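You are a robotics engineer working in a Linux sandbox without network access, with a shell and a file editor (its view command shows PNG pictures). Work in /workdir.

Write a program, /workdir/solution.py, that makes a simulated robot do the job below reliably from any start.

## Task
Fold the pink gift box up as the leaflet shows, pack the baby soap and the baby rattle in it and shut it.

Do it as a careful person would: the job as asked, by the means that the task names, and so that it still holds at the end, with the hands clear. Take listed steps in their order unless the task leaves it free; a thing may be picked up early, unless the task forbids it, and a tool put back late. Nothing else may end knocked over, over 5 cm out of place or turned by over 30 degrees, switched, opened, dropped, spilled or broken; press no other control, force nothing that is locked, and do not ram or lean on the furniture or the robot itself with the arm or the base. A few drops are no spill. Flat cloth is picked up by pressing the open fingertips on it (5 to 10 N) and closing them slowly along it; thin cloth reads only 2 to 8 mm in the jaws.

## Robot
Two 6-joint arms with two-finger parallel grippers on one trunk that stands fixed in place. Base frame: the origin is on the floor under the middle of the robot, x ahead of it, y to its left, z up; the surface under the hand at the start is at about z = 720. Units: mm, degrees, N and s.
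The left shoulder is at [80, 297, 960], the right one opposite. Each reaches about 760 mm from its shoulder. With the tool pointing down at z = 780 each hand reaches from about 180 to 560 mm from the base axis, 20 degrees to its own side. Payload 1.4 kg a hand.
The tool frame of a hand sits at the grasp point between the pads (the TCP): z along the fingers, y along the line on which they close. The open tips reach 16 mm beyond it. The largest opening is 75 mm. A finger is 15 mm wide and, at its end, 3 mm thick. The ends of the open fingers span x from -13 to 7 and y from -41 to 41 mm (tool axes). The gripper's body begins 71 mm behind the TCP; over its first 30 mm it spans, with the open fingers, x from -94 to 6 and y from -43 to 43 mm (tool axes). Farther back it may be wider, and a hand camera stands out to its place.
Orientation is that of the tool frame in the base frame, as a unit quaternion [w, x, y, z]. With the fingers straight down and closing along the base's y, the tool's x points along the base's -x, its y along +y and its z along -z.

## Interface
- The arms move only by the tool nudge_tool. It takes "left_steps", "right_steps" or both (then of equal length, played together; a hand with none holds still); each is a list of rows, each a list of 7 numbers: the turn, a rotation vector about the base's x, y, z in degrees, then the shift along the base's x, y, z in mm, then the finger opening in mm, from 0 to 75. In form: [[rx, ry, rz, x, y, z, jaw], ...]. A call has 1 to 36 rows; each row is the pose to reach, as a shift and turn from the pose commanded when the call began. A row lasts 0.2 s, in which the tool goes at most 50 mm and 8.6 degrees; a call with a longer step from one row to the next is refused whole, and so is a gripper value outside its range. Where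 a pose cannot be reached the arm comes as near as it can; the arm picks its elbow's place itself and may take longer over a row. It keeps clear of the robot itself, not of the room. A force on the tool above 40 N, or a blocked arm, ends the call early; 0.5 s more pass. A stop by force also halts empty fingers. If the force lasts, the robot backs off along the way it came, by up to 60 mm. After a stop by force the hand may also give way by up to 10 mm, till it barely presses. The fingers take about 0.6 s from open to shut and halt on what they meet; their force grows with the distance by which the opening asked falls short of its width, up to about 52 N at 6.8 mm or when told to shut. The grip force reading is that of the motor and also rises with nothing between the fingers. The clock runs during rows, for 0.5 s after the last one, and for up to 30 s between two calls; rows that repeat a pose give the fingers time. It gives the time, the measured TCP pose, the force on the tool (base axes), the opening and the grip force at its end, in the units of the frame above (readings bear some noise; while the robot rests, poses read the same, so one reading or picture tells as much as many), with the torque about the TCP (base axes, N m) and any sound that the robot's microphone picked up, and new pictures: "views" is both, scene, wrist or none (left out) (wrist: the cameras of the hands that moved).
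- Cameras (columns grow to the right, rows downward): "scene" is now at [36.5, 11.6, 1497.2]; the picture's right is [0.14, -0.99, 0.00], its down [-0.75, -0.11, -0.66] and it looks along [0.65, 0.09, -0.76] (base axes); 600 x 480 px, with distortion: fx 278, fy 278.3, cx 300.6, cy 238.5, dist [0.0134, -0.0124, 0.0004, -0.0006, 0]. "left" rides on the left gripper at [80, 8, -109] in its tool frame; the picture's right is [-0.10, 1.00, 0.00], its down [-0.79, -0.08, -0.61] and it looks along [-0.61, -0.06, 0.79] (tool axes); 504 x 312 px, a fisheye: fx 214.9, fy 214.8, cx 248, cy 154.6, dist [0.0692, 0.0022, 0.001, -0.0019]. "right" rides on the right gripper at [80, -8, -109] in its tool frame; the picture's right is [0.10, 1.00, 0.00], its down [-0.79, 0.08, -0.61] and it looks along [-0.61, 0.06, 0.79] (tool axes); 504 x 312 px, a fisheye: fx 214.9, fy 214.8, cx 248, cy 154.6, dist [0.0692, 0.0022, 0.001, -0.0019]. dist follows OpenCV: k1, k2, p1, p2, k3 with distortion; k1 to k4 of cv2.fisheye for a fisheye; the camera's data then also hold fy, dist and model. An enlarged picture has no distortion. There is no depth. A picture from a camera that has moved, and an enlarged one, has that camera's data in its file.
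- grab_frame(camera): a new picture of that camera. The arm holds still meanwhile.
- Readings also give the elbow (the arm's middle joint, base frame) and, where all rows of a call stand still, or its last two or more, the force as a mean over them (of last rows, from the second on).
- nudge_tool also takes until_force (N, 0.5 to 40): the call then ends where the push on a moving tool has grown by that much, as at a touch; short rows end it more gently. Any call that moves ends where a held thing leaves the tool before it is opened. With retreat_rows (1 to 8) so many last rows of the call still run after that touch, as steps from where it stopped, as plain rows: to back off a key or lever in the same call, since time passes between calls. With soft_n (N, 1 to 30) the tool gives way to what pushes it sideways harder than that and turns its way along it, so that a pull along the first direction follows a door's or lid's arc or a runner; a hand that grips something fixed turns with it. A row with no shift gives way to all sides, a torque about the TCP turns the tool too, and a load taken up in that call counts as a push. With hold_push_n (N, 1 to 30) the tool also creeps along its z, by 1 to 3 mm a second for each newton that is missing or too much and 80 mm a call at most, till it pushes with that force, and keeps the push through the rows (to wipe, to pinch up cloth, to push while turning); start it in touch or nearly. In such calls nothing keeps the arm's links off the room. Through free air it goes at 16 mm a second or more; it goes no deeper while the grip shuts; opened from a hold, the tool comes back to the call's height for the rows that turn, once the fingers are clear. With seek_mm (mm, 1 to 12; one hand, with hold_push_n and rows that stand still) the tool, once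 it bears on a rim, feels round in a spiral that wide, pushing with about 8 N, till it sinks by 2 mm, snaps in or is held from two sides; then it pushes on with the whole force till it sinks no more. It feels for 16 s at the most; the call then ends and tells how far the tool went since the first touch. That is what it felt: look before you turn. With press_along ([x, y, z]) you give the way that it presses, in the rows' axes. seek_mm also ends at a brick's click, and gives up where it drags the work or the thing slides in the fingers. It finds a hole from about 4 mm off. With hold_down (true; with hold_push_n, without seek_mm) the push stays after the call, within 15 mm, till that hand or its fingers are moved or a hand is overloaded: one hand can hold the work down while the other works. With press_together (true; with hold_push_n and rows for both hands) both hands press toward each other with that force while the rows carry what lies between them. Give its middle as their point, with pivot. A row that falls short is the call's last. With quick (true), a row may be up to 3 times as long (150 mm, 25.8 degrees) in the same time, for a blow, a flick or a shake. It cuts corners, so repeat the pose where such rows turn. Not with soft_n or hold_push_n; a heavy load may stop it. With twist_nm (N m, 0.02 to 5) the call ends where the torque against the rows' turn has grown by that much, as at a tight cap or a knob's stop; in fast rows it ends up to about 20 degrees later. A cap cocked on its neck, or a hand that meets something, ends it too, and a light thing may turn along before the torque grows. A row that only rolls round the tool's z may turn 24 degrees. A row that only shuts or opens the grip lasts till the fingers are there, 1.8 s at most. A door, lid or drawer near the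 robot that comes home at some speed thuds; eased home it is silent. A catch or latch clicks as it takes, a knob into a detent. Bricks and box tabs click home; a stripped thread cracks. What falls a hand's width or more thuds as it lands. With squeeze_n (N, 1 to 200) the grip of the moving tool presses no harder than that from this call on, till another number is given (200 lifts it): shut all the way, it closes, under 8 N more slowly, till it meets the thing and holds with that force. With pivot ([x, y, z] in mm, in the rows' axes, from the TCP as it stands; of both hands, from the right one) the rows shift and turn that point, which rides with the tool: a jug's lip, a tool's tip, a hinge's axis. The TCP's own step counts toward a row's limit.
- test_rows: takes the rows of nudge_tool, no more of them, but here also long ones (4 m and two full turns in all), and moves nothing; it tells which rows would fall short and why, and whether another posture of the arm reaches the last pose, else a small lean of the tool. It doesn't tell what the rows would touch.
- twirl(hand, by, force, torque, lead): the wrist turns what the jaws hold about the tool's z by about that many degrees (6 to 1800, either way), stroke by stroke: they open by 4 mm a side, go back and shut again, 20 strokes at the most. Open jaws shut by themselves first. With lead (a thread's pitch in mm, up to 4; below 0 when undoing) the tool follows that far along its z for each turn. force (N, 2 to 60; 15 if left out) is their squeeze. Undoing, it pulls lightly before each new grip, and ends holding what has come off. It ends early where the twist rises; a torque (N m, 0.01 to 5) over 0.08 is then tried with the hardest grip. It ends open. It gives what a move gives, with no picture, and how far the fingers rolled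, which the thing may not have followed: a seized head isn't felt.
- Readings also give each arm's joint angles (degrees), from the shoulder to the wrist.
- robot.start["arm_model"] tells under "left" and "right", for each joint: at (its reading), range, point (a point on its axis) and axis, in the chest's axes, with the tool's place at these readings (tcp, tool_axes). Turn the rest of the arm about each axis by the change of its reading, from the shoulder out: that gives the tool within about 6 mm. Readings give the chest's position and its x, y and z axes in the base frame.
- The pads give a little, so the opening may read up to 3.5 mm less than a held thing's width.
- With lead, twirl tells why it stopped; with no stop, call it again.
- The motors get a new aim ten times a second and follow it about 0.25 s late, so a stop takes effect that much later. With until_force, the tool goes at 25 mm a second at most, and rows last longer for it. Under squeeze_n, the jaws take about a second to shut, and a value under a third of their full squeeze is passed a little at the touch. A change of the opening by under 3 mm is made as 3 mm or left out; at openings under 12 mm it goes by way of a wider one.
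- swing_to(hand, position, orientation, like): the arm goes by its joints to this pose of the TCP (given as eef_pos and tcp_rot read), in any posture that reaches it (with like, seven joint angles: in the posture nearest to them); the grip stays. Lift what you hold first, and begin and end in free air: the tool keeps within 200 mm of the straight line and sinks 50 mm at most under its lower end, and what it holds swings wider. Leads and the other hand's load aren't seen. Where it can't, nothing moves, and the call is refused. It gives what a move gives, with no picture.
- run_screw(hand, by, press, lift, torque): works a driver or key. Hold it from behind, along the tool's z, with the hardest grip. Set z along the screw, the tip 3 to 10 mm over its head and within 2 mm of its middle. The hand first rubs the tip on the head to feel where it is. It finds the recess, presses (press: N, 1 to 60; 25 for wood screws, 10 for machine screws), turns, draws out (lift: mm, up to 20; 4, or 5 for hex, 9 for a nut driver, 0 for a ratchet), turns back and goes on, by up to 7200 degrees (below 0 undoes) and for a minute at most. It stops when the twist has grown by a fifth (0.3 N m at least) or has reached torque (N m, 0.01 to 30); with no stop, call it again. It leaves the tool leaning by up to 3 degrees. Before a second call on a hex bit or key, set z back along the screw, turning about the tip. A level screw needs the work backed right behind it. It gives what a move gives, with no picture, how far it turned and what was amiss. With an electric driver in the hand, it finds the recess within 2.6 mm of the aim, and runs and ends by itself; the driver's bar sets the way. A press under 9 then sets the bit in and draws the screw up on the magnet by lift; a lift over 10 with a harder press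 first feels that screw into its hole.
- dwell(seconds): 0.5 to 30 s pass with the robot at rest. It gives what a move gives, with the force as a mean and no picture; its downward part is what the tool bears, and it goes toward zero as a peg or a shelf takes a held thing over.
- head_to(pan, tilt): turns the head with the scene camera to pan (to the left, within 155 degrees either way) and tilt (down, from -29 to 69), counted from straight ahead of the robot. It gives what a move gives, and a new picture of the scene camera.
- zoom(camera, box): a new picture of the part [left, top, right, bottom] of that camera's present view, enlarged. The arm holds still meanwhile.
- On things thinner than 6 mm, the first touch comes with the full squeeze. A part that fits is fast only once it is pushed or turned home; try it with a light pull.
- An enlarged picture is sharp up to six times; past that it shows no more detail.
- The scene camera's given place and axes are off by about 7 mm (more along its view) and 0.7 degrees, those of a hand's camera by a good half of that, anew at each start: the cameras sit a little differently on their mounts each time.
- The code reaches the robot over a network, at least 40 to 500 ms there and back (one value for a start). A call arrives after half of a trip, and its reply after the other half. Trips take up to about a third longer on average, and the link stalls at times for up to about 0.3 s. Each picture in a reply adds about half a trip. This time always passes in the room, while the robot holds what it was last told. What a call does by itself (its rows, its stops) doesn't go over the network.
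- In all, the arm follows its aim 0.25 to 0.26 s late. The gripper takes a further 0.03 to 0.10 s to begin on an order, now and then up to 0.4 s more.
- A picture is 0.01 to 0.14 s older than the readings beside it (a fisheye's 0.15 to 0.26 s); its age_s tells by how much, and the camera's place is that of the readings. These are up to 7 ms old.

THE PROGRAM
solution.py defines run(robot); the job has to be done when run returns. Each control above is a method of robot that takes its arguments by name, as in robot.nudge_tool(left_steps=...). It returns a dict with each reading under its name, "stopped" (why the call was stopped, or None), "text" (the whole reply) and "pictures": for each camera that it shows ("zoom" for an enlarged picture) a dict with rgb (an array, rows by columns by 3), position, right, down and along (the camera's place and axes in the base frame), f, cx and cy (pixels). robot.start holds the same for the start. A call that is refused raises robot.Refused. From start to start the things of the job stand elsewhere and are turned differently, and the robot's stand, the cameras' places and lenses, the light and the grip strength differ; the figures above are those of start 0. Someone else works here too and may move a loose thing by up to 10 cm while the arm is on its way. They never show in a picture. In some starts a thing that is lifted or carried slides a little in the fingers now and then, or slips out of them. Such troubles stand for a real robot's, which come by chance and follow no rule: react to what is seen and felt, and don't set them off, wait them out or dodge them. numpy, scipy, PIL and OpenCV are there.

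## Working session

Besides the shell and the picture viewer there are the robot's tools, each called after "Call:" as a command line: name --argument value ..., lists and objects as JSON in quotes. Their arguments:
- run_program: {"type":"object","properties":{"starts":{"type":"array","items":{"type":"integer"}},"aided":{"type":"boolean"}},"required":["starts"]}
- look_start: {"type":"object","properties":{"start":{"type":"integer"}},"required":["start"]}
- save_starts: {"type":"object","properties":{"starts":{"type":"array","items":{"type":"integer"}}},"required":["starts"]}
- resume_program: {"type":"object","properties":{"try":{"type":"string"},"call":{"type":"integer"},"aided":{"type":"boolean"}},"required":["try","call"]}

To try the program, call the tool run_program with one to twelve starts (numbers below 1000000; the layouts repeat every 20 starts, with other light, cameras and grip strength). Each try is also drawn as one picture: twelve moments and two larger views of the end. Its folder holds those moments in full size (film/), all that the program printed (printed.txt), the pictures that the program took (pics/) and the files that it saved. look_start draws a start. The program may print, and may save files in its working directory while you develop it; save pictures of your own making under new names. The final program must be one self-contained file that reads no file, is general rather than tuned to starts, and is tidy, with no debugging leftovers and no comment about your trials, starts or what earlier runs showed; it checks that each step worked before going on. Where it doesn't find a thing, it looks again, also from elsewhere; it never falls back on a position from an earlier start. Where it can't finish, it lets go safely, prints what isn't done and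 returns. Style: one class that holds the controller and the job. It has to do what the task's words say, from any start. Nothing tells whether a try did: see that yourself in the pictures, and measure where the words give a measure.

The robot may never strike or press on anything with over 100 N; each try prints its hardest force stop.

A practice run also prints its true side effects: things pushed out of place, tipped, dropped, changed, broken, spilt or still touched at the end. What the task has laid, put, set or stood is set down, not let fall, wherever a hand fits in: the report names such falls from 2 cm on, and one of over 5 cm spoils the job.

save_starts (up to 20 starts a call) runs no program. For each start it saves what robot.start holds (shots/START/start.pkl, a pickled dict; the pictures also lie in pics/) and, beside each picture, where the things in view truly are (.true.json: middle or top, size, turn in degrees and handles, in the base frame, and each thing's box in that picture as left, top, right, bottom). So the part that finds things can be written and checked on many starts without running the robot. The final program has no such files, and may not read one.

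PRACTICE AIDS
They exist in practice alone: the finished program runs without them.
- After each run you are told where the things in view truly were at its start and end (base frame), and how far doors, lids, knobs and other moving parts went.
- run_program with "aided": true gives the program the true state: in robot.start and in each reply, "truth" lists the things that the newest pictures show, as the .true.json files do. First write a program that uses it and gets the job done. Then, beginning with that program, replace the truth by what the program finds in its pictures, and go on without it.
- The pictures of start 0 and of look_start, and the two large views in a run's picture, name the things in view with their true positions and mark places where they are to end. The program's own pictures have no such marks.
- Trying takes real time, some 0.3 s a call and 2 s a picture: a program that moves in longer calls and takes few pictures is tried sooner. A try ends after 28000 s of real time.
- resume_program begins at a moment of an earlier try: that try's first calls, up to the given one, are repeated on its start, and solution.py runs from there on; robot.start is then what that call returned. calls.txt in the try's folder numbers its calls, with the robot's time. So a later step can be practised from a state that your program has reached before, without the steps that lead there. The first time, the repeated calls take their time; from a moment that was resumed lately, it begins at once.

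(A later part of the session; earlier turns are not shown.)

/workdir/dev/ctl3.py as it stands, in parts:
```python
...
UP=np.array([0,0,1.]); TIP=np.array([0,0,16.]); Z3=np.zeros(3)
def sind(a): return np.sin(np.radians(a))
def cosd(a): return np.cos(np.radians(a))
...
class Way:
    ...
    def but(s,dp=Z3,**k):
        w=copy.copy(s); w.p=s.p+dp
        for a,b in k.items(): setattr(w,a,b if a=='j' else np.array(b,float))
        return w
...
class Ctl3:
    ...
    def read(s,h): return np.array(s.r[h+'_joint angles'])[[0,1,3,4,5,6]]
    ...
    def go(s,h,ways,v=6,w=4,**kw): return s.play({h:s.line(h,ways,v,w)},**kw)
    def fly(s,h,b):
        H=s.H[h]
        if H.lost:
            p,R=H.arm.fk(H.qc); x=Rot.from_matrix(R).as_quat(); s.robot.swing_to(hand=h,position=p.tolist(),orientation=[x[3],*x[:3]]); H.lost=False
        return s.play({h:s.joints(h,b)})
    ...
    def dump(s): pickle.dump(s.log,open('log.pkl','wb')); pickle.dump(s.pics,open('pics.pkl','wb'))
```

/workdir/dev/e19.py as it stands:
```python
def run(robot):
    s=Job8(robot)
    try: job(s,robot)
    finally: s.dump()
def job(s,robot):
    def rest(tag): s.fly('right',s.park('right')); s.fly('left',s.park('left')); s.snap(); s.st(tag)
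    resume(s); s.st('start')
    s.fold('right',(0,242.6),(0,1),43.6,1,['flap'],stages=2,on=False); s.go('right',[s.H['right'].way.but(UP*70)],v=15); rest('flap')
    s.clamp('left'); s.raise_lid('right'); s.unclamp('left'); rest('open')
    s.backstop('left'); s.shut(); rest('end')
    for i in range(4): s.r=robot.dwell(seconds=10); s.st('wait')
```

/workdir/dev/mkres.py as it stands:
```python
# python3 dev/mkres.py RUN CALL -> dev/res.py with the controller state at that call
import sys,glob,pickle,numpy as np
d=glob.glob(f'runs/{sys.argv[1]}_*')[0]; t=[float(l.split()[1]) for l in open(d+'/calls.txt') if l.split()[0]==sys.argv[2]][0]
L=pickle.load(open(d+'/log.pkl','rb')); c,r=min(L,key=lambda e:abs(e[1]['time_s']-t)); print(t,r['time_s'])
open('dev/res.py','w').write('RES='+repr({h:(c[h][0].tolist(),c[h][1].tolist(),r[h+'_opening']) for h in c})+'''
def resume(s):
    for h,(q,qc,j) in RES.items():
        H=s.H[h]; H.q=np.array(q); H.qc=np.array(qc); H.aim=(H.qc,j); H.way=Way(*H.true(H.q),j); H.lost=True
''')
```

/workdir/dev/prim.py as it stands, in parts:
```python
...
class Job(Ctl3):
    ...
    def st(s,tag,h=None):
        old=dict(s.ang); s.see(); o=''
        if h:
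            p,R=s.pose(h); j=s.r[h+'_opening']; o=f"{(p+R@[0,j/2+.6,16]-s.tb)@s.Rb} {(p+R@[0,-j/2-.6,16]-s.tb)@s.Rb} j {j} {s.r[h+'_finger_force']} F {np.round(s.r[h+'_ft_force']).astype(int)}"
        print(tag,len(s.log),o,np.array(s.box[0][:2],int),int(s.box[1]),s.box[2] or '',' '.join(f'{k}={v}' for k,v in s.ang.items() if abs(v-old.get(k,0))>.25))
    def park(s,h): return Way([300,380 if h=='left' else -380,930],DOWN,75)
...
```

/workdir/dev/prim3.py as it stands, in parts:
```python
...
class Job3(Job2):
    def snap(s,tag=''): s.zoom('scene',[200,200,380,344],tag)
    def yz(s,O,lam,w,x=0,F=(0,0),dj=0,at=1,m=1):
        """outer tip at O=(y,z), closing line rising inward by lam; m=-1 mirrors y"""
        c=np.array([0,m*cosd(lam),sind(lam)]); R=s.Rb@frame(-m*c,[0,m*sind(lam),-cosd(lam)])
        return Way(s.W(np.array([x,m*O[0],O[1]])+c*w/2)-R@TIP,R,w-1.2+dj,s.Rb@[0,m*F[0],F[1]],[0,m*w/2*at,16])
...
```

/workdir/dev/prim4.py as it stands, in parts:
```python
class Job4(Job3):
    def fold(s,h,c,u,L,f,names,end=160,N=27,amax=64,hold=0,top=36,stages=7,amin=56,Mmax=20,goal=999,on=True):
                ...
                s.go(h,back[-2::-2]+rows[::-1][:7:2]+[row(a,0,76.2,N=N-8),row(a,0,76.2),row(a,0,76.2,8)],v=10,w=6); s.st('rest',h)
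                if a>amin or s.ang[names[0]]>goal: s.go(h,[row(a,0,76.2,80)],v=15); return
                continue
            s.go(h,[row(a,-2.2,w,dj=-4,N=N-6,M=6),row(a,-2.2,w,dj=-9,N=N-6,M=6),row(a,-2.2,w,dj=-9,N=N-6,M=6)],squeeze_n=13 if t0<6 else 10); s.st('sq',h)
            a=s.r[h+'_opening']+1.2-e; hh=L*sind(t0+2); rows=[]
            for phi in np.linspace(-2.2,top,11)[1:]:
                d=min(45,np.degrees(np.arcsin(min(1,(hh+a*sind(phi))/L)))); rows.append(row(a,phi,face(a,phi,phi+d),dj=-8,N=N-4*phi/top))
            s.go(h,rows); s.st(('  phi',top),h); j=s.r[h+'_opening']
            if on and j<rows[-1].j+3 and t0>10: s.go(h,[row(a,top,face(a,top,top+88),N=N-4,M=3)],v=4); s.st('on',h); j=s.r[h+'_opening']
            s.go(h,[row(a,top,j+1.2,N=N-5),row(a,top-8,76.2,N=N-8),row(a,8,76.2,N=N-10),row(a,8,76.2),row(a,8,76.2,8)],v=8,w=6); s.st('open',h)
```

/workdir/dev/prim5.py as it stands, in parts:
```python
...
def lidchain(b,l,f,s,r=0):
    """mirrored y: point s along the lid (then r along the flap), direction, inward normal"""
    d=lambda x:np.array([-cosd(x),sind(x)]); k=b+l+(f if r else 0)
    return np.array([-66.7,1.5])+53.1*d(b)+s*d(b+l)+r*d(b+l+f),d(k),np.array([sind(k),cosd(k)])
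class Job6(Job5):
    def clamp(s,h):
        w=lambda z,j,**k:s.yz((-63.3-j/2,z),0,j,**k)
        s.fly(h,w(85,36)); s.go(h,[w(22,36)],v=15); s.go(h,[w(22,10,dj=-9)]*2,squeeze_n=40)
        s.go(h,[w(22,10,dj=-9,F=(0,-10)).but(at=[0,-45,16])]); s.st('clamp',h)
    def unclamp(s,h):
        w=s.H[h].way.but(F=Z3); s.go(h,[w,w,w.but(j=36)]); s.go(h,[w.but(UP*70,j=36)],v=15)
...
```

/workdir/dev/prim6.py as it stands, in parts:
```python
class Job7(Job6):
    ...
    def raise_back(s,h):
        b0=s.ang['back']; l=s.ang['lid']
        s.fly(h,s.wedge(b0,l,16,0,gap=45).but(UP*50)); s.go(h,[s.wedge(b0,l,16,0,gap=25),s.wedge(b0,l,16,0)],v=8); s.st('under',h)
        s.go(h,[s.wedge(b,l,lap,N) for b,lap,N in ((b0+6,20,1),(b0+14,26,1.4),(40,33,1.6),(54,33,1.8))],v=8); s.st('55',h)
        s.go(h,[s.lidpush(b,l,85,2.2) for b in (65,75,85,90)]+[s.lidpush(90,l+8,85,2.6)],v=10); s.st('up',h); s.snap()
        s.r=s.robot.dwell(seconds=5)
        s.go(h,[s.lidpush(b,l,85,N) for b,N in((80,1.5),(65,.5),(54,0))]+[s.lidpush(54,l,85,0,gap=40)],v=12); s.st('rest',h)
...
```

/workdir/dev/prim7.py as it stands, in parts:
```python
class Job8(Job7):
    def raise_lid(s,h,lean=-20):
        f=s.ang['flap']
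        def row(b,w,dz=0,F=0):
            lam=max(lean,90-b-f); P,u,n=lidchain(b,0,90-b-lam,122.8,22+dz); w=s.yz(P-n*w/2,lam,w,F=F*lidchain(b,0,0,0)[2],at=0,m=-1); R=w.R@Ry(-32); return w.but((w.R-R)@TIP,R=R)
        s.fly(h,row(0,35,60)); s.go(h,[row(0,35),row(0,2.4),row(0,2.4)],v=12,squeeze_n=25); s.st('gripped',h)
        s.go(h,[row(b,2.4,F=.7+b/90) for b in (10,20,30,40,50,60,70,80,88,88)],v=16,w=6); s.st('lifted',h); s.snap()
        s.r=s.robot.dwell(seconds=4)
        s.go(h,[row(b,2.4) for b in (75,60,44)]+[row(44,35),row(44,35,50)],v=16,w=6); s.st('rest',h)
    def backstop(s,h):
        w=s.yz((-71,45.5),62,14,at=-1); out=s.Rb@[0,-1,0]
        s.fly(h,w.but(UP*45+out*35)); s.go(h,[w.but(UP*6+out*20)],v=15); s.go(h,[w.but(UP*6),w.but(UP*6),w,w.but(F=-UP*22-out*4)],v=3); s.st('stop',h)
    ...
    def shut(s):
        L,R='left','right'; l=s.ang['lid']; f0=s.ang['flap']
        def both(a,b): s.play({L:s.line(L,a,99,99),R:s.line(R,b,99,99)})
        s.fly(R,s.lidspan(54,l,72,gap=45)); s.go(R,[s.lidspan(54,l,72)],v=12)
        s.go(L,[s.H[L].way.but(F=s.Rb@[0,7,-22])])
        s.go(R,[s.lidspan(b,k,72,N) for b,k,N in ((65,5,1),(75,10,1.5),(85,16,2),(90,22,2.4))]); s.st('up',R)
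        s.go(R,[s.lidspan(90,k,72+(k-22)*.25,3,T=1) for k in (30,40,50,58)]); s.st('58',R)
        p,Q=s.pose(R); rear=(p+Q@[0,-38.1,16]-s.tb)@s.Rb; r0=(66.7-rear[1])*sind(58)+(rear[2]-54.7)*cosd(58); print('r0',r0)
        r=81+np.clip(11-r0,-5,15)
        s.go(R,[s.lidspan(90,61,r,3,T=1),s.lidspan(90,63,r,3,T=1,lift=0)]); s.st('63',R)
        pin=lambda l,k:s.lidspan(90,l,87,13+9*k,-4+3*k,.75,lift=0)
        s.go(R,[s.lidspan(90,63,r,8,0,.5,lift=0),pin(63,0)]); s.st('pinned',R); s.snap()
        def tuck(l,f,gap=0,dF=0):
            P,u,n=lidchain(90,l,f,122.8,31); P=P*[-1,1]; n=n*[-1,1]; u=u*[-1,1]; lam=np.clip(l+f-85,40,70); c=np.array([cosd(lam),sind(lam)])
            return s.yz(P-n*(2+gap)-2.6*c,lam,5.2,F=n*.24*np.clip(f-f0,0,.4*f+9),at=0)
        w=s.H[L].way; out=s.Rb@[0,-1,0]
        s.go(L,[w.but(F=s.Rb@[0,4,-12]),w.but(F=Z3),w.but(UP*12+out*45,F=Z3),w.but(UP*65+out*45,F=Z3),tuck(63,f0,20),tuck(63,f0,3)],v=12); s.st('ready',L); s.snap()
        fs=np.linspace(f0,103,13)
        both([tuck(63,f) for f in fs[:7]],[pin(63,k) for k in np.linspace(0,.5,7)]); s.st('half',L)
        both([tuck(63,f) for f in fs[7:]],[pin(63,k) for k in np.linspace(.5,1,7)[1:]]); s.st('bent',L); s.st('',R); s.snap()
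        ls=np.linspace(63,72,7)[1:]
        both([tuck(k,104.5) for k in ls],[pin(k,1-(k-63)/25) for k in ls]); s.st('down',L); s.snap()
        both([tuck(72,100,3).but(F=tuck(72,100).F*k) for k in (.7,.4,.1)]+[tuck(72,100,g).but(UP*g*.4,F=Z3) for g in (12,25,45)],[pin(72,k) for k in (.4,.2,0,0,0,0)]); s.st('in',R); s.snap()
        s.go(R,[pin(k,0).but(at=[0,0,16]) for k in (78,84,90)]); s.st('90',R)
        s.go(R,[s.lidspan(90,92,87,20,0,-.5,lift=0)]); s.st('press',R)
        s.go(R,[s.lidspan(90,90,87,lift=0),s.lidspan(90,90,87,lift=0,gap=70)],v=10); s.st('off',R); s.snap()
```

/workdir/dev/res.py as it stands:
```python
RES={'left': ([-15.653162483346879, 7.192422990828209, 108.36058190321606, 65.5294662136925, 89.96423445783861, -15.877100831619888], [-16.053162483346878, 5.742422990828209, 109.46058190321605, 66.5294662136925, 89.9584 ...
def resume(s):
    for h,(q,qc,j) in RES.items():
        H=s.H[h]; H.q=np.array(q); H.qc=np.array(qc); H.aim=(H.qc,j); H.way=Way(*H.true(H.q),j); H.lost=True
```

Call:
resume_program --try "034_start0" --call 200 --aided true

```text
start 0: the program crashed; ended at 589 s after 22 calls; force stops 0; side effects: gift box front is still touched; gift box inner is still touched; picture: runs/038_start0/film.png
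truly, at the start (base frame, mm): pink gift box middle [429.0, 115.0, 721.0], turned 178.0 degrees; baby soap middle [547.0, 313.0, 729.0], turned 113.0 degrees; pink gift box inside top [429.0, 113.0, 723.0], turned 178.0 degrees; baby rattle middle [533.0, -309.0, 729.0], turned 130.0 degrees; pink gift box inner wall middle [434.0, 268.0, 721.0], turned to -0.0 degrees (shut 90.0, open 0.0); pink gift box wall top middle [433.0, 238.0, 721.0], turned to -0.0 degrees (shut 90.0, open 0.0); pink gift box front wall middle [432.0, 208.0, 721.0], turned to -0.0 degrees (shut 90.0, open 0.0); pink gift box right front ear middle [319.0, 211.0, 721.0], turned to -0.0 degrees (shut 90.0, open 0.0); pink gift box left front ear middle [545.0, 204.0, 721.0], turned to -0.0 degrees (shut 90.0, open 0.0); pink gift box right side middle [316.0, 119.0, 721.0], turned to -0.0 degrees (shut 90.0, open 0.0); pink gift box left side middle [542.0, 112.0, 721.0], turned to -0.0 degrees (shut 90.0, open 0.0); pink gift box back wall middle [426.0, 22.0, 721.0], turned to -0.0 degrees (shut 90.0, open 0.0); pink gift box right back ear middle [313.0, 26.0, 721.0], turned to 0.0 degrees (shut 90.0, open 0.0); pink gift box left back ear middle [539.0, 19.0, 721.0], turned to 0.0 degrees (shut 90.0, open 0.0); pink gift box lid middle [423.0, -66.0, 721.0], turned to -0.0 degrees (shut 90.0, open 0.0); pink gift box right lid wing middle [321.0, -66.0, 721.0], turned to 0.0 degrees (shut 90.0, open 0.0)
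truly, at the end (base frame, mm): pink gift box middle [356.0, 54.0, 721.0], turned 173.0 degrees; baby soap middle [547.0, 313.0, 729.0], turned 113.0 degrees; pink gift box inside top [356.0, 52.0, 723.0], turned 173.0 degrees; baby rattle middle [533.0, -309.0, 729.0], turned 130.0 degrees; pink gift box inner wall middle [363.0, 114.0, 749.0], turned to 97.4 degrees (shut 90.0, open 0.0); pink gift box front wall middle [364.0, 120.0, 748.0], turned to 90.0 degrees (shut 90.0, open 0.0); pink gift box wall top middle [363.0, 117.0, 775.0], turned to 83.2 degrees (shut 90.0, open 0.0); pink gift box right front ear middle [306.0, 123.0, 748.0], turned to 89.6 degrees (shut 90.0, open 0.0); pink gift box lid flap middle [326.0, -202.0, 737.0], turned to 45.2 degrees (shut 90.0, open 0.0); pink gift box right side middle [270.0, 64.0, 748.0], turned to 89.8 degrees (shut 90.0, open 0.0); pink gift box left side middle [442.0, 44.0, 748.0], turned to 90.0 degrees (shut 90.0, open 0.0); pink gift box right back ear middle [292.0, -3.0, 748.0], turned to 88.0 degrees (shut 90.0, open 0.0); pink gift box left back ear middle [405.0, -17.0, 748.0], turned to 86.1 degrees (shut 90.0, open 0.0); pink gift box lid middle [335.0, -126.0, 721.0], turned to 0.0 degrees (shut 90.0, open 0.0); pink gift box back wall middle [345.0, -39.0, 722.0], turned to -0.0 degrees (shut 90.0, open 0.0); pink gift box right lid wing middle [254.0, -120.0, 741.0], turned to 92.2 degrees (shut 90.0, open 0.0)
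truly, parts that move: pink gift box inner wall turns from 90 (shut) to 0 (open) degrees: -0 at the start, -0 to 97.4 on the way, 97.4 at the end; pink gift box wall top turns from 90 (shut) to 0 (open) degrees: -0 at the start, -0 to 83.2 on the way, 83.2 at the end; pink gift box front wall turns from 90 (shut) to 0 (open) degrees: -0 at the start, -0 to 90 on the way, 90 at the end; pink gift box right front ear turns from 90 (shut) to 0 (open) degrees: -0 at the start, -0 to 89.6 on the way, 89.6 at the end; pink gift box left front ear turns from 90 (shut) to 0 (open) degrees: -0 at the start, -0 to -0 on the way, -0 at the end; pink gift box right side turns from 90 (shut) to 0 (open) degrees: -0 at the start, -0 to 89.8 on the way, 89.8 at the end; pink gift box left side turns from 90 (shut) to 0 (open) degrees: -0 at the start, -0 to 90 on the way, 90 at the end; pink gift box back wall turns from 90 (shut) to 0 (open) degrees: -0 at the start, -0.1 to -0 on the way, -0 at the end
start 0  [356  54] 174  
sq 4 [  4.8 215.7   1.8] [  4.8 287.1  -0.1] j 70.2 13.4 F [-2 -2 30] [356  53] 174  earFR=89.6
('  phi', 36) 5 [  4.9 217.2   4.4] [  4.  265.6  40.1] j 58.9 3.8 F [-4 -1 25] [356  53] 174  flap=59.0
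open 6 [ -2.5 216.9  11.1] [ -2.5 292.3  21.6] j 74.9 0.1 F [-1  0 -3] [356  55] 174  wingL=94.3 flap=25.7
sq 9 [  8.1 212.    1.4] [  7.8 283.   -0.3] j 69.8 6.3 F [-3 -3 30] [356  54] 174  
('  phi', 36) 10 [  6.6 210.8   4.6] [  5.5 251.1  32.8] j 48.0 0.0 F [-3 -3 25] [356  54] 174  flap=93.0
open 11 [ -1.4 209.6  11.9] [ -1.3 285.1  21.8] j 74.9 0.0 F [-1  1 -2] [356  54] 174  flap=45.3
flap 14  [356  54] 174  
clamp 18 [  5.6 -67.4  18. ] [  5.5 -57.6  18. ] j 8.6 37.3 F [ 1 -2 13] [356  54] 173  top=83.2 inner=97.4 front=90.0
NOTE ["right hand out of reach, approached as far as the arm can: row 18 (row 18: the arm would meet the robot's body; short by 3.0 mm and 1.0 degrees)"]
Traceback (most recent call last):
  File "solution.py", line 526, in run
    try: job(s,robot)
         ~~~^^^^^^^^^
  File "solution.py", line 532, in job
    s.clamp('left'); s.raise_lid('right'); s.unclamp('left'); rest('open')
                     ~~~~~~~~~~~^^^^^^^^^
  File "solution.py", line 484, in raise_lid
    s.fly(h,row(0,35,60)); s.go(h,[row(0,35),row(0,2.4),row(0,2.4)],v=12,squeeze_n=25); s.st('gripped',h)
    ~~~~~^^^^^^^^^^^^^^^^
  File "solution.py", line 176, in fly
    return s.play({h:s.joints(h,b)})
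           ~~~~~~^^^^^^^^^^^^^^^^^^^
  File "solution.py", line 169, in play
    elif 'out of reach' in s.r['text'] or s.r['stopped']: raise RuntimeError('short')
                                                          ^^^^^^^^^^^^^^^^^^^^^^^^^^^
RuntimeError: short
```

```bash
cd /workdir && sed -i 's/lean=-20/lean=-8/; s/Ry(-32)/Ry(-18)/; s/s.fly(h,row(0,35,60)); s.go(h,\[row(0,35),row(0,2.4),row(0,2.4)\],v=12,squeeze_n=25)/s.fly(h,row(0,35,45)); s.go(h,[row(0,35),row(0,2.4),row(0,2.4)],v=12,squeeze_n=25)/' dev/prim7.py && grep -n "" runs/038_start0/calls.txt | tail -9; python3 - <<'E'
import pickle
L=pickle.load(open('runs/038_start0/log.pkl','rb'))
print([ (i+1,l[1]['time_s']) for i,l in enumerate(L)][12:])
E
```

```text
214:214 574.7 s nudge_tool
215:215 575.6 s swing_to
216:216 576.5 s nudge_tool
217:217 576.7 s zoom
218:218 579.5 s nudge_tool
219:219 581.1 s nudge_tool
220:220 583.2 s nudge_tool
221:221 584.5 s nudge_tool
222:222 588.8 s nudge_tool
[(13, 574.7), (14, 576.5), (15, 579.5), (16, 581.1), (17, 583.2), (18, 584.5), (19, 588.8)]
```

```bash
cd /workdir && python3 dev/mkres.py 038 216 && sed -i "/stages=2,on=False/d" dev/e19.py && ./b.sh dev/base.py dev/st0.py dev/ctl3.py dev/aid.py dev/prim.py dev/prim2.py dev/prim3.py dev/prim4.py dev/prim5.py dev/prim6.py dev/prim7.py dev/res.py dev/e19.py; python3 dev/dry.py 356 54 173 45 2>&1 | tail -3
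```

```text
576.5 576.5
r0 -291.018144824579
ok 48
```

Call:
resume_program --try "038_start0" --call 216 --aided true

```text
start 0: the program ran to its end; ended at 714 s after 48 calls; force stops 0; side effects: none; picture: runs/039_start0/film.png
truly, at the start (base frame, mm): pink gift box middle [429.0, 115.0, 721.0], turned 178.0 degrees; baby soap middle [547.0, 313.0, 729.0], turned 113.0 degrees; pink gift box inside top [429.0, 113.0, 723.0], turned 178.0 degrees; baby rattle middle [533.0, -309.0, 729.0], turned 130.0 degrees; pink gift box inner wall middle [434.0, 268.0, 721.0], turned to -0.0 degrees (shut 90.0, open 0.0); pink gift box wall top middle [433.0, 238.0, 721.0], turned to -0.0 degrees (shut 90.0, open 0.0); pink gift box front wall middle [432.0, 208.0, 721.0], turned to -0.0 degrees (shut 90.0, open 0.0); pink gift box right front ear middle [319.0, 211.0, 721.0], turned to -0.0 degrees (shut 90.0, open 0.0); pink gift box left front ear middle [545.0, 204.0, 721.0], turned to -0.0 degrees (shut 90.0, open 0.0); pink gift box right side middle [316.0, 119.0, 721.0], turned to -0.0 degrees (shut 90.0, open 0.0); pink gift box left side middle [542.0, 112.0, 721.0], turned to -0.0 degrees (shut 90.0, open 0.0); pink gift box back wall middle [426.0, 22.0, 721.0], turned to -0.0 degrees (shut 90.0, open 0.0); pink gift box right back ear middle [313.0, 26.0, 721.0], turned to 0.0 degrees (shut 90.0, open 0.0); pink gift box left back ear middle [539.0, 19.0, 721.0], turned to 0.0 degrees (shut 90.0, open 0.0); pink gift box lid middle [423.0, -66.0, 721.0], turned to -0.0 degrees (shut 90.0, open 0.0); pink gift box right lid wing middle [321.0, -66.0, 721.0], turned to 0.0 degrees (shut 90.0, open 0.0)
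truly, at the end (base frame, mm): pink gift box middle [358.0, 56.0, 722.0], turned 174.0 degrees; baby soap middle [547.0, 313.0, 729.0], turned 113.0 degrees; pink gift box inside top [358.0, 55.0, 723.0], turned 174.0 degrees; baby rattle middle [533.0, -309.0, 729.0], turned 130.0 degrees; pink gift box wall top middle [364.0, 120.0, 775.0], turned to 83.8 degrees (shut 90.0, open 0.0); pink gift box right front ear middle [307.0, 125.0, 748.0], turned to 89.6 degrees (shut 90.0, open 0.0); pink gift box front wall middle [364.0, 123.0, 748.0], turned to 89.5 degrees (shut 90.0, open 0.0); pink gift box inner wall middle [364.0, 116.0, 749.0], turned to 95.3 degrees (shut 90.0, open 0.0); pink gift box right side middle [271.0, 65.0, 748.0], turned to 89.8 degrees (shut 90.0, open 0.0); pink gift box lid middle [350.0, -26.0, 822.0], turned to 54.8 degrees (shut 90.0, open 0.0); pink gift box lid flap middle [351.0, -6.0, 903.0], turned to -9.0 degrees (shut 90.0, open 0.0); pink gift box right lid wing middle [270.0, 2.0, 820.0], turned to 91.6 degrees (shut 90.0, open 0.0); screwdriver middle [680.0, -419.0, 731.0], turned 84.0 degrees; pink gift box back wall middle [349.0, -26.0, 742.0], turned to 51.4 degrees (shut 90.0, open 0.0); pink gift box left lid wing middle [432.0, -14.0, 820.0], turned to 94.0 degrees (shut 90.0, open 0.0); pink gift box left side middle [444.0, 48.0, 748.0], turned to 90.0 degrees (shut 90.0, open 0.0)
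truly, parts that move: pink gift box inner wall turns from 90 (shut) to 0 (open) degrees: -0 at the start, -0 to 97.1 on the way, 95.3 at the end; pink gift box wall top turns from 90 (shut) to 0 (open) degrees: -0 at the start, -0 to 83.8 on the way, 83.8 at the end; pink gift box front wall turns from 90 (shut) to 0 (open) degrees: -0 at the start, -0 to 90.6 on the way, 89.5 at the end; pink gift box right front ear turns from 90 (shut) to 0 (open) degrees: -0 at the start, -0 to 89.6 on the way, 89.6 at the end; pink gift box left front ear turns from 90 (shut) to 0 (open) degrees: -0 at the start, -0 to -0 on the way, -0 at the end; pink gift box right side turns from 90 (shut) to 0 (open) degrees: -0 at the start, -0 to 89.8 on the way, 89.8 at the end; pink gift box left side turns from 90 (shut) to 0 (open) degrees: -0 at the start, -0 to 90 on the way, 90 at the end; pink gift box back wall turns from 90 (shut) to 0 (open) degrees: -0 at the start, -0.1 to 90.5 on the way, 51.4 at the end
start 0  [356  54] 174  
clamp 4 [  3.9 -68.4  19. ] [  4.  -58.2  19. ] j 9.0 36.7 F [ 0 -1 14] [356  53] 174  top=83.4 front=89.8 inner=97.1 earBL=86.1
gripped 6 [  8.4 256.   14.9] [  8.5 258.5  12.4] j 2.3 26.8 F [ 0 -2  3] [356  53] 174  flap=43.6
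lifted 7 [  3.2  67.1 197.4] [  3.2  70.5 197.9] j 2.3 26.8 F [-3 -7  0] [357  54] 174  flap=6.9 top=83.7 front=90.3 inner=96.8 lid=9.4 back=81.9 earBR=89.1 earBL=89.1
rest 8 [ -1.1 174.6 196.9] [ -1.3 209.2 195.9] j 33.5 0.1 F [-1  1 -2] [357  54] 174  flap=32.9 lid=0.5 back=38.7 earBR=88.6 earBL=86.5
open 12  [357  54] 174  top=83.4 front=89.5 inner=95.7
stop 15 [  5.1 -68.9  44.6] [  4.8 -61.9  58.5] j 14.4 8.7 F [-2  5 25] [357  53] 174  front=90.5
up 19 [ -0.   41.6 119.1] [ 0.4 85.3 56.8] j 74.9 0.0 F [-4 -4  2] [357  52] 174  lid=19.9 back=90.5 earBR=90.0 earBL=90.0
58 20 [-2.  -6.3 99.2] [-3.  59.8 61.6] j 74.9 0.1 F [-3 -3  3] [357  52] 174  lid=57.3
r0 9.446594893592286
63 21 [-2.3 -9.1 93.5] [-2.1 58.4 58.2] j 74.9 0.1 F [ 0 -1  5] [357  52] 174  lid=61.8
pinned 22 [-2.1 -9.2 91.8] [-2.1 58.5 57.9] j 74.5 0.1 F [-3 -4 14] [357  52] 174  lid=62.7
ready 23 [  5.  -76.  106.4] [  5.  -71.1 110.5] j 5.1 0.1 F [0 1 1] [357  52] 174  front=89.5 lid=64.1
half 24 [  8.6 -67.8  69.3] [  8.5 -63.2  73.6] j 5.1 0.0 F [0 0 2] [357  53] 174  lid=81.5
bent 25 [ 15.3 -35.5  72.7] [ 15.3 -33.5  78.7] j 5.1 0.1 F [2 0 2] [357  53] 174  flap=22.3 lid=86.5
 25 [ -1.  -10.6  88.4] [-0.9 58.  55.4] j 74.9 0.1 F [ -3 -10  20] [357  53] 174  
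down 26 [  7.3 -35.8  66.6] [  7.3 -34.   72.7] j 5.1 0.0 F [-4 -2  3] [357  53] 174  earBR=90.4
in 27 [ -3.  -14.7  78. ] [-3.1 57.7 55.8] j 74.5 0.1 F [-2 -2 14] [357  53] 174  earBR=89.9
90 28 [ -3.3 -16.6  58.3] [-3.6 59.5 57.9] j 74.9 0.0 F [-2 -2 15] [357  53] 174  flap=2.1 lid=90.8 back=87.5 earBR=89.5 earBL=89.5
press 29 [ -3.3 -18.7  53.9] [-3.7 57.4 56.4] j 74.9 0.0 F [-2 -4 20] [357  53] 174  flap=-56.3 wingR=91.6 lid=94.3
off 30 [ -2.5 -12.9 122.9] [ -2.5  63.2 123.4] j 74.9 0.1 F [-1  0 -3] [357  57] 174  flap=-9.2 lid=60.4 back=82.5 earBR=89.2 earBL=89.2
end 32  [358  56] 174  lid=54.8 back=51.4 earBR=88.5
wait 32  [358  56] 174  
wait 32  [358  56] 174  
wait 32  [358  56] 174  
wait 32  [358  56] 174
```

```bash
cd /workdir
python3 - <<'E'
import pickle
L=pickle.load(open('runs/038_start0/log.pkl','rb'))
print([ (i+1,l[1]['time_s']) for i,l in enumerate(L)][3:9])
s=open('dev/prim4.py').read()
s=s.replace("if on and j<rows[-1].j+3 and t0>10: s.go(h,[row(a,top,face(a,top,top+88),N=N-4,M=3)],v=4); s.st('on',h); j=s.r[h+'_opening']",
"if j<rows[-1].j+3 and t0>10:\n                s.go(h,[row(a,top,face(a,top,on),N=N-4,M=3)],v=4); s.st('on',h); j=s.r[h+'_opening']\n                if on<120: s.r=s.robot.dwell(seconds=hold); s.st('held',h)").replace("on=True","on=124")
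open('dev/prim4.py','w').write(s)
s=open('dev/prim7.py').read()
a=s.index("        def tuck("); b=s.index("        w=s.H[L].way")
s=s[:a]+'''        def tuck(l,f,gap=0):
            P,u,n=lidchain(90,l,f,122.8,32); P=P*[-1,1]; n=n*[-1,1]; c=np.array([cosd(68),sind(68)]); k=l+f-90; psi=min(k+31,92)
            F=.23*np.clip(f-f0,0,.4*f+9)/cosd(psi-k)*np.array([sind(psi),-cosd(psi)])
            return s.yz(P-n*2-2.6*c-gap*np.array([sind(68),-cosd(68)]),68,5.2,F=F,at=0)
'''+s[b:]
s=s.replace("w.but(UP*65+out*45,F=Z3),tuck(63,f0,20),tuck(63,f0,3)","w.but(UP*55+out*50,F=Z3),tuck(63,f0,20),tuck(63,f0,4)")
s=s.replace("    def backstop(s,h):","""    def raise_lid(s,h):
        f=s.ang['flap']
        def row(b,w,dz=0,F=0):
            lam=max(-18,90-b-f); P,u,n=lidchain(b,0,90-b-lam,122.8,22+dz); return s.yz(P-n*w/2,lam,w,F=F*lidchain(b,0,0,0)[2],at=0,m=-1)
        s.fly(h,row(0,35,45)); s.go(h,[row(0,35),row(0,2.4),row(0,2.4)],v=12,squeeze_n=25); s.st('gripped',h)
        s.go(h,[row(b,2.4,F=.7+b/90) for b in (10,20,30,40,50,50,50,50)],v=16,w=6); s.st('lifted',h)
        s.go(h,[row(b,2.4) for b in (35,20)]+[row(20,35),row(20,35,45)],v=16,w=6); s.st('rest',h)
        s.go(h,[s.yz((-290,140),20,5.2,m=-1)],v=20)
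    def backstop(s,h):""")
open('dev/prim7.py','w').write(s)
E
sed -n '203,210p' runs/038_start0/calls.txt
cat > dev/e19.py <<'E'
def run(robot):
    s=Job8(robot)
    try: job(s,robot)
    finally: s.dump()
def job(s,robot):
    def rest(tag): s.fly('right',s.park('right')); s.fly('left',s.park('left')); s.snap(); s.st(tag)
    resume(s); s.st('start'); s.go('right',[s.H['right'].way.but(UP*60)],v=15)
    s.fold('right',(0,242.6),(0,1),43.6,1,['flap'],stages=1,on=107,hold=7); s.go('right',[s.H['right'].way.but(UP*70)],v=15); rest('flap')
    s.clamp('left'); s.raise_lid('right'); s.raise_back('right'); s.unclamp('left'); rest('open')
    s.backstop('left'); s.shut(); rest('end')
    for i in range(4): s.r=robot.dwell(seconds=10); s.st('wait')
E
```

```text
[(4, 548.3), (5, 551.0), (6, 554.3), (7, 555.6), (8, 558.3), (9, 564.3)]
203 539.5 s nudge_tool
204 542.2 s nudge_tool
205 548.3 s nudge_tool
206 551.0 s nudge_tool
207 554.3 s nudge_tool
208 555.6 s nudge_tool
209 558.3 s nudge_tool
210 564.3 s nudge_tool
```

```bash
cd /workdir && python3 dev/mkres.py 038 207 && ./b.sh dev/base.py dev/st0.py dev/ctl3.py dev/aid.py dev/prim.py dev/prim2.py dev/prim3.py dev/prim4.py dev/prim5.py dev/prim6.py dev/prim7.py dev/res.py dev/e19.py; python3 dev/dry.py 356 54 173 61 2>&1 | tail -3
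```

```text
554.3 554.3
r0 -291.0181448245789
ok 65
```

Call:
resume_program --try "038_start0" --call 207 --aided true

```text
start 0: the program ran to its end; ended at 739 s after 67 calls; force stops 0; side effects: none; picture: runs/040_start0/film.png
truly, at the start (base frame, mm): pink gift box middle [429.0, 115.0, 721.0], turned 178.0 degrees; baby soap middle [547.0, 313.0, 729.0], turned 113.0 degrees; pink gift box inside top [429.0, 113.0, 723.0], turned 178.0 degrees; baby rattle middle [533.0, -309.0, 729.0], turned 130.0 degrees; pink gift box inner wall middle [434.0, 268.0, 721.0], turned to -0.0 degrees (shut 90.0, open 0.0); pink gift box wall top middle [433.0, 238.0, 721.0], turned to -0.0 degrees (shut 90.0, open 0.0); pink gift box front wall middle [432.0, 208.0, 721.0], turned to -0.0 degrees (shut 90.0, open 0.0); pink gift box right front ear middle [319.0, 211.0, 721.0], turned to -0.0 degrees (shut 90.0, open 0.0); pink gift box left front ear middle [545.0, 204.0, 721.0], turned to -0.0 degrees (shut 90.0, open 0.0); pink gift box right side middle [316.0, 119.0, 721.0], turned to -0.0 degrees (shut 90.0, open 0.0); pink gift box left side middle [542.0, 112.0, 721.0], turned to -0.0 degrees (shut 90.0, open 0.0); pink gift box back wall middle [426.0, 22.0, 721.0], turned to -0.0 degrees (shut 90.0, open 0.0); pink gift box right back ear middle [313.0, 26.0, 721.0], turned to 0.0 degrees (shut 90.0, open 0.0); pink gift box left back ear middle [539.0, 19.0, 721.0], turned to 0.0 degrees (shut 90.0, open 0.0); pink gift box lid middle [423.0, -66.0, 721.0], turned to -0.0 degrees (shut 90.0, open 0.0); pink gift box right lid wing middle [321.0, -66.0, 721.0], turned to 0.0 degrees (shut 90.0, open 0.0)
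truly, at the end (base frame, mm): pink gift box middle [362.0, 59.0, 722.0], turned 177.0 degrees; baby soap middle [547.0, 313.0, 729.0], turned 113.0 degrees; pink gift box inside top [362.0, 57.0, 723.0], turned 177.0 degrees; baby rattle middle [533.0, -309.0, 729.0], turned 130.0 degrees; pink gift box wall top middle [366.0, 122.0, 775.0], turned to 83.7 degrees (shut 90.0, open 0.0); pink gift box front wall middle [366.0, 126.0, 748.0], turned to 89.5 degrees (shut 90.0, open 0.0); pink gift box inner wall middle [365.0, 118.0, 749.0], turned to 95.5 degrees (shut 90.0, open 0.0); pink gift box right side middle [276.0, 63.0, 748.0], turned to 89.8 degrees (shut 90.0, open 0.0); pink gift box lid middle [358.0, -26.0, 823.0], turned to 53.1 degrees (shut 90.0, open 0.0); pink gift box lid flap middle [359.0, -8.0, 904.0], turned to -8.5 degrees (shut 90.0, open 0.0); pink gift box right lid wing middle [277.0, -2.0, 821.0], turned to 91.3 degrees (shut 90.0, open 0.0); screwdriver middle [680.0, -419.0, 731.0], turned 84.0 degrees; pink gift box left side middle [449.0, 54.0, 748.0], turned to 90.0 degrees (shut 90.0, open 0.0); pink gift box back wall middle [358.0, -24.0, 742.0], turned to 51.2 degrees (shut 90.0, open 0.0); pink gift box left lid wing middle [439.0, -10.0, 821.0], turned to 94.0 degrees (shut 90.0, open 0.0); pink gift box right back ear middle [302.0, -2.0, 748.0], turned to 88.5 degrees (shut 90.0, open 0.0)
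truly, parts that move: pink gift box inner wall turns from 90 (shut) to 0 (open) degrees: -0 at the start, -0 to 97.4 on the way, 95.5 at the end; pink gift box wall top turns from 90 (shut) to 0 (open) degrees: -0 at the start, -0 to 83.8 on the way, 83.7 at the end; pink gift box front wall turns from 90 (shut) to 0 (open) degrees: -0 at the start, -0 to 90.5 on the way, 89.5 at the end; pink gift box right front ear turns from 90 (shut) to 0 (open) degrees: -0 at the start, -0 to -0 on the way, -0 at the end; pink gift box left front ear turns from 90 (shut) to 0 (open) degrees: -0 at the start, -0 to -0 on the way, -0 at the end; pink gift box right side turns from 90 (shut) to 0 (open) degrees: -0 at the start, -0 to 89.8 on the way, 89.8 at the end; pink gift box left side turns from 90 (shut) to 0 (open) degrees: -0 at the start, -0 to 90 on the way, 90 at the end; pink gift box back wall turns from 90 (shut) to 0 (open) degrees: -0 at the start, -0.1 to 90.5 on the way, 51.2 at the end
76.5 155.5] j 2.3 27.0 F [-5 -5 -2] [357  54] 174 1 flap=54.4 lid=12.2 back=40.3 earBL=86.4 inner=96.9 top=83.6 front=90.4
rest 19 [ -4.6 223.9 132.6] [ -4.7 258.1 126.7] j 33.5 0.0 F [ 0  0 -2] [356  54] 174  flap=60.3 lid=0.2 back=14.0 front=89.9
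under 22 [  3.4 230.9  28.9] [  3.4 234.6  23.8] j 5.1 0.1 F [ 2 -2 -3] [356  54] 174  
55 23 [  2.1 150.9 119.2] [  2.  154.4 113.9] j 5.1 0.2 F [-1 -1 -3] [356  54] 174  lid=9.1 back=49.9 earBL=87.2 front=90.4
up 24 [  1.4  54.6 140.8] [  1.3  58.2 135.6] j 5.1 0.2 F [-4 -3  2] [356  54] 174  back=89.8 earBL=89.6 earBR=89.6 front=90.1
rest 25 [  0.9 182.1  85.8] [  1.  185.8  80.6] j 5.1 0.1 F [-4  2  1] [356  54] 174  lid=0.7 back=44.0 earBL=86.7 earBR=88.6
open 29  [362  54] 177  inner=95.7 top=83.5 front=89.5
stop 32 [  3.7 -69.1  44.9] [  3.5 -62.1  58.8] j 14.4 9.5 F [-2  4 25] [361  53] 177  back=43.6 front=90.5
up 36 [  0.3  42.4 119.8] [ 0.6 86.  57.5] j 74.9 0.0 F [-3 -4  4] [361  53] 177  lid=19.1 back=90.5 earBL=90.0 earBR=90.1
58 37 [-0.9 -5.7 99. ] [-1.8 60.6 61.6] j 74.9 0.0 F [-5 -3  2] [361  53] 177  lid=57.5
r0 8.80653083171541
63 38 [-1.4 -8.4 92.6] [-1.2 59.3 57.8] j 74.9 0.1 F [ 2 -1  7] [361  53] 177  lid=62.2
pinned 39 [-1.1 -8.5 91.5] [-0.6 59.5 57.5] j 74.9 0.1 F [-3 -5 14] [361  53] 177  lid=62.7
ready 40 [  2.9 -76.   91.1] [  2.9 -73.9  96.2] j 4.3 0.0 F [ 4  2 -3] [361  53] 177  flap=61.2 lid=63.2 front=89.5
half 41 [  4.8 -60.   80.7] [  4.8 -58.   85.8] j 4.3 0.3 F [0 3 2] [361  53] 177  flap=84.6 lid=67.1
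bent 42 [  3.5 -50.5  92.5] [  3.3 -49.   97.3] j 3.9 0.0 F [ 1 12  6] [361  53] 177  flap=87.4 lid=70.3 back=88.9 earBL=89.6 earBR=89.6
 42 [-0.3 -8.8 90.5] [ 0.2 59.9 57.7] j 74.9 0.1 F [ -2 -11  24] [361  53] 177  
down 43 [  3.8 -48.1  92.1] [  3.5 -46.9  97.1] j 3.9 0.1 F [-6 11  9] [361  53] 177  flap=84.2 lid=74.0 back=85.5 earBR=89.3
in 44 [ -1.2 -11.5  77.6] [-1.2 61.2 56.5] j 74.5 0.0 F [-1 -3 15] [362  52] 177  flap=61.3 lid=79.5 back=88.1
90 45 [ -1.7 -15.4  58.8] [-2.2 60.7 58.5] j 74.9 0.0 F [-2 -2 15] [362  52] 177  flap=5.5 lid=90.6 wingR=91.7 back=87.5
press 46 [ -1.3 -16.8  52.9] [-1.7 59.3 55.6] j 74.9 0.1 F [-2 -4 22] [362  52] 177  flap=-57.7 lid=94.4 wingL=94.0 wingR=91.3
off 47 [ -2.8 -11.  124.2] [ -2.8  65.1 124.5] j 74.9 0.0 F [-1  0 -3] [362  59] 177  flap=-8.7 lid=59.7 back=82.2 earBL=89.2 earBR=89.1
end 49  [362  59] 177  lid=53.1 back=51.2 earBR=88.5
wait 49  [362  59] 177  
wait 49  [362  59] 177  
wait 49  [362  59] 177  
wait 49  [362  59] 177
```

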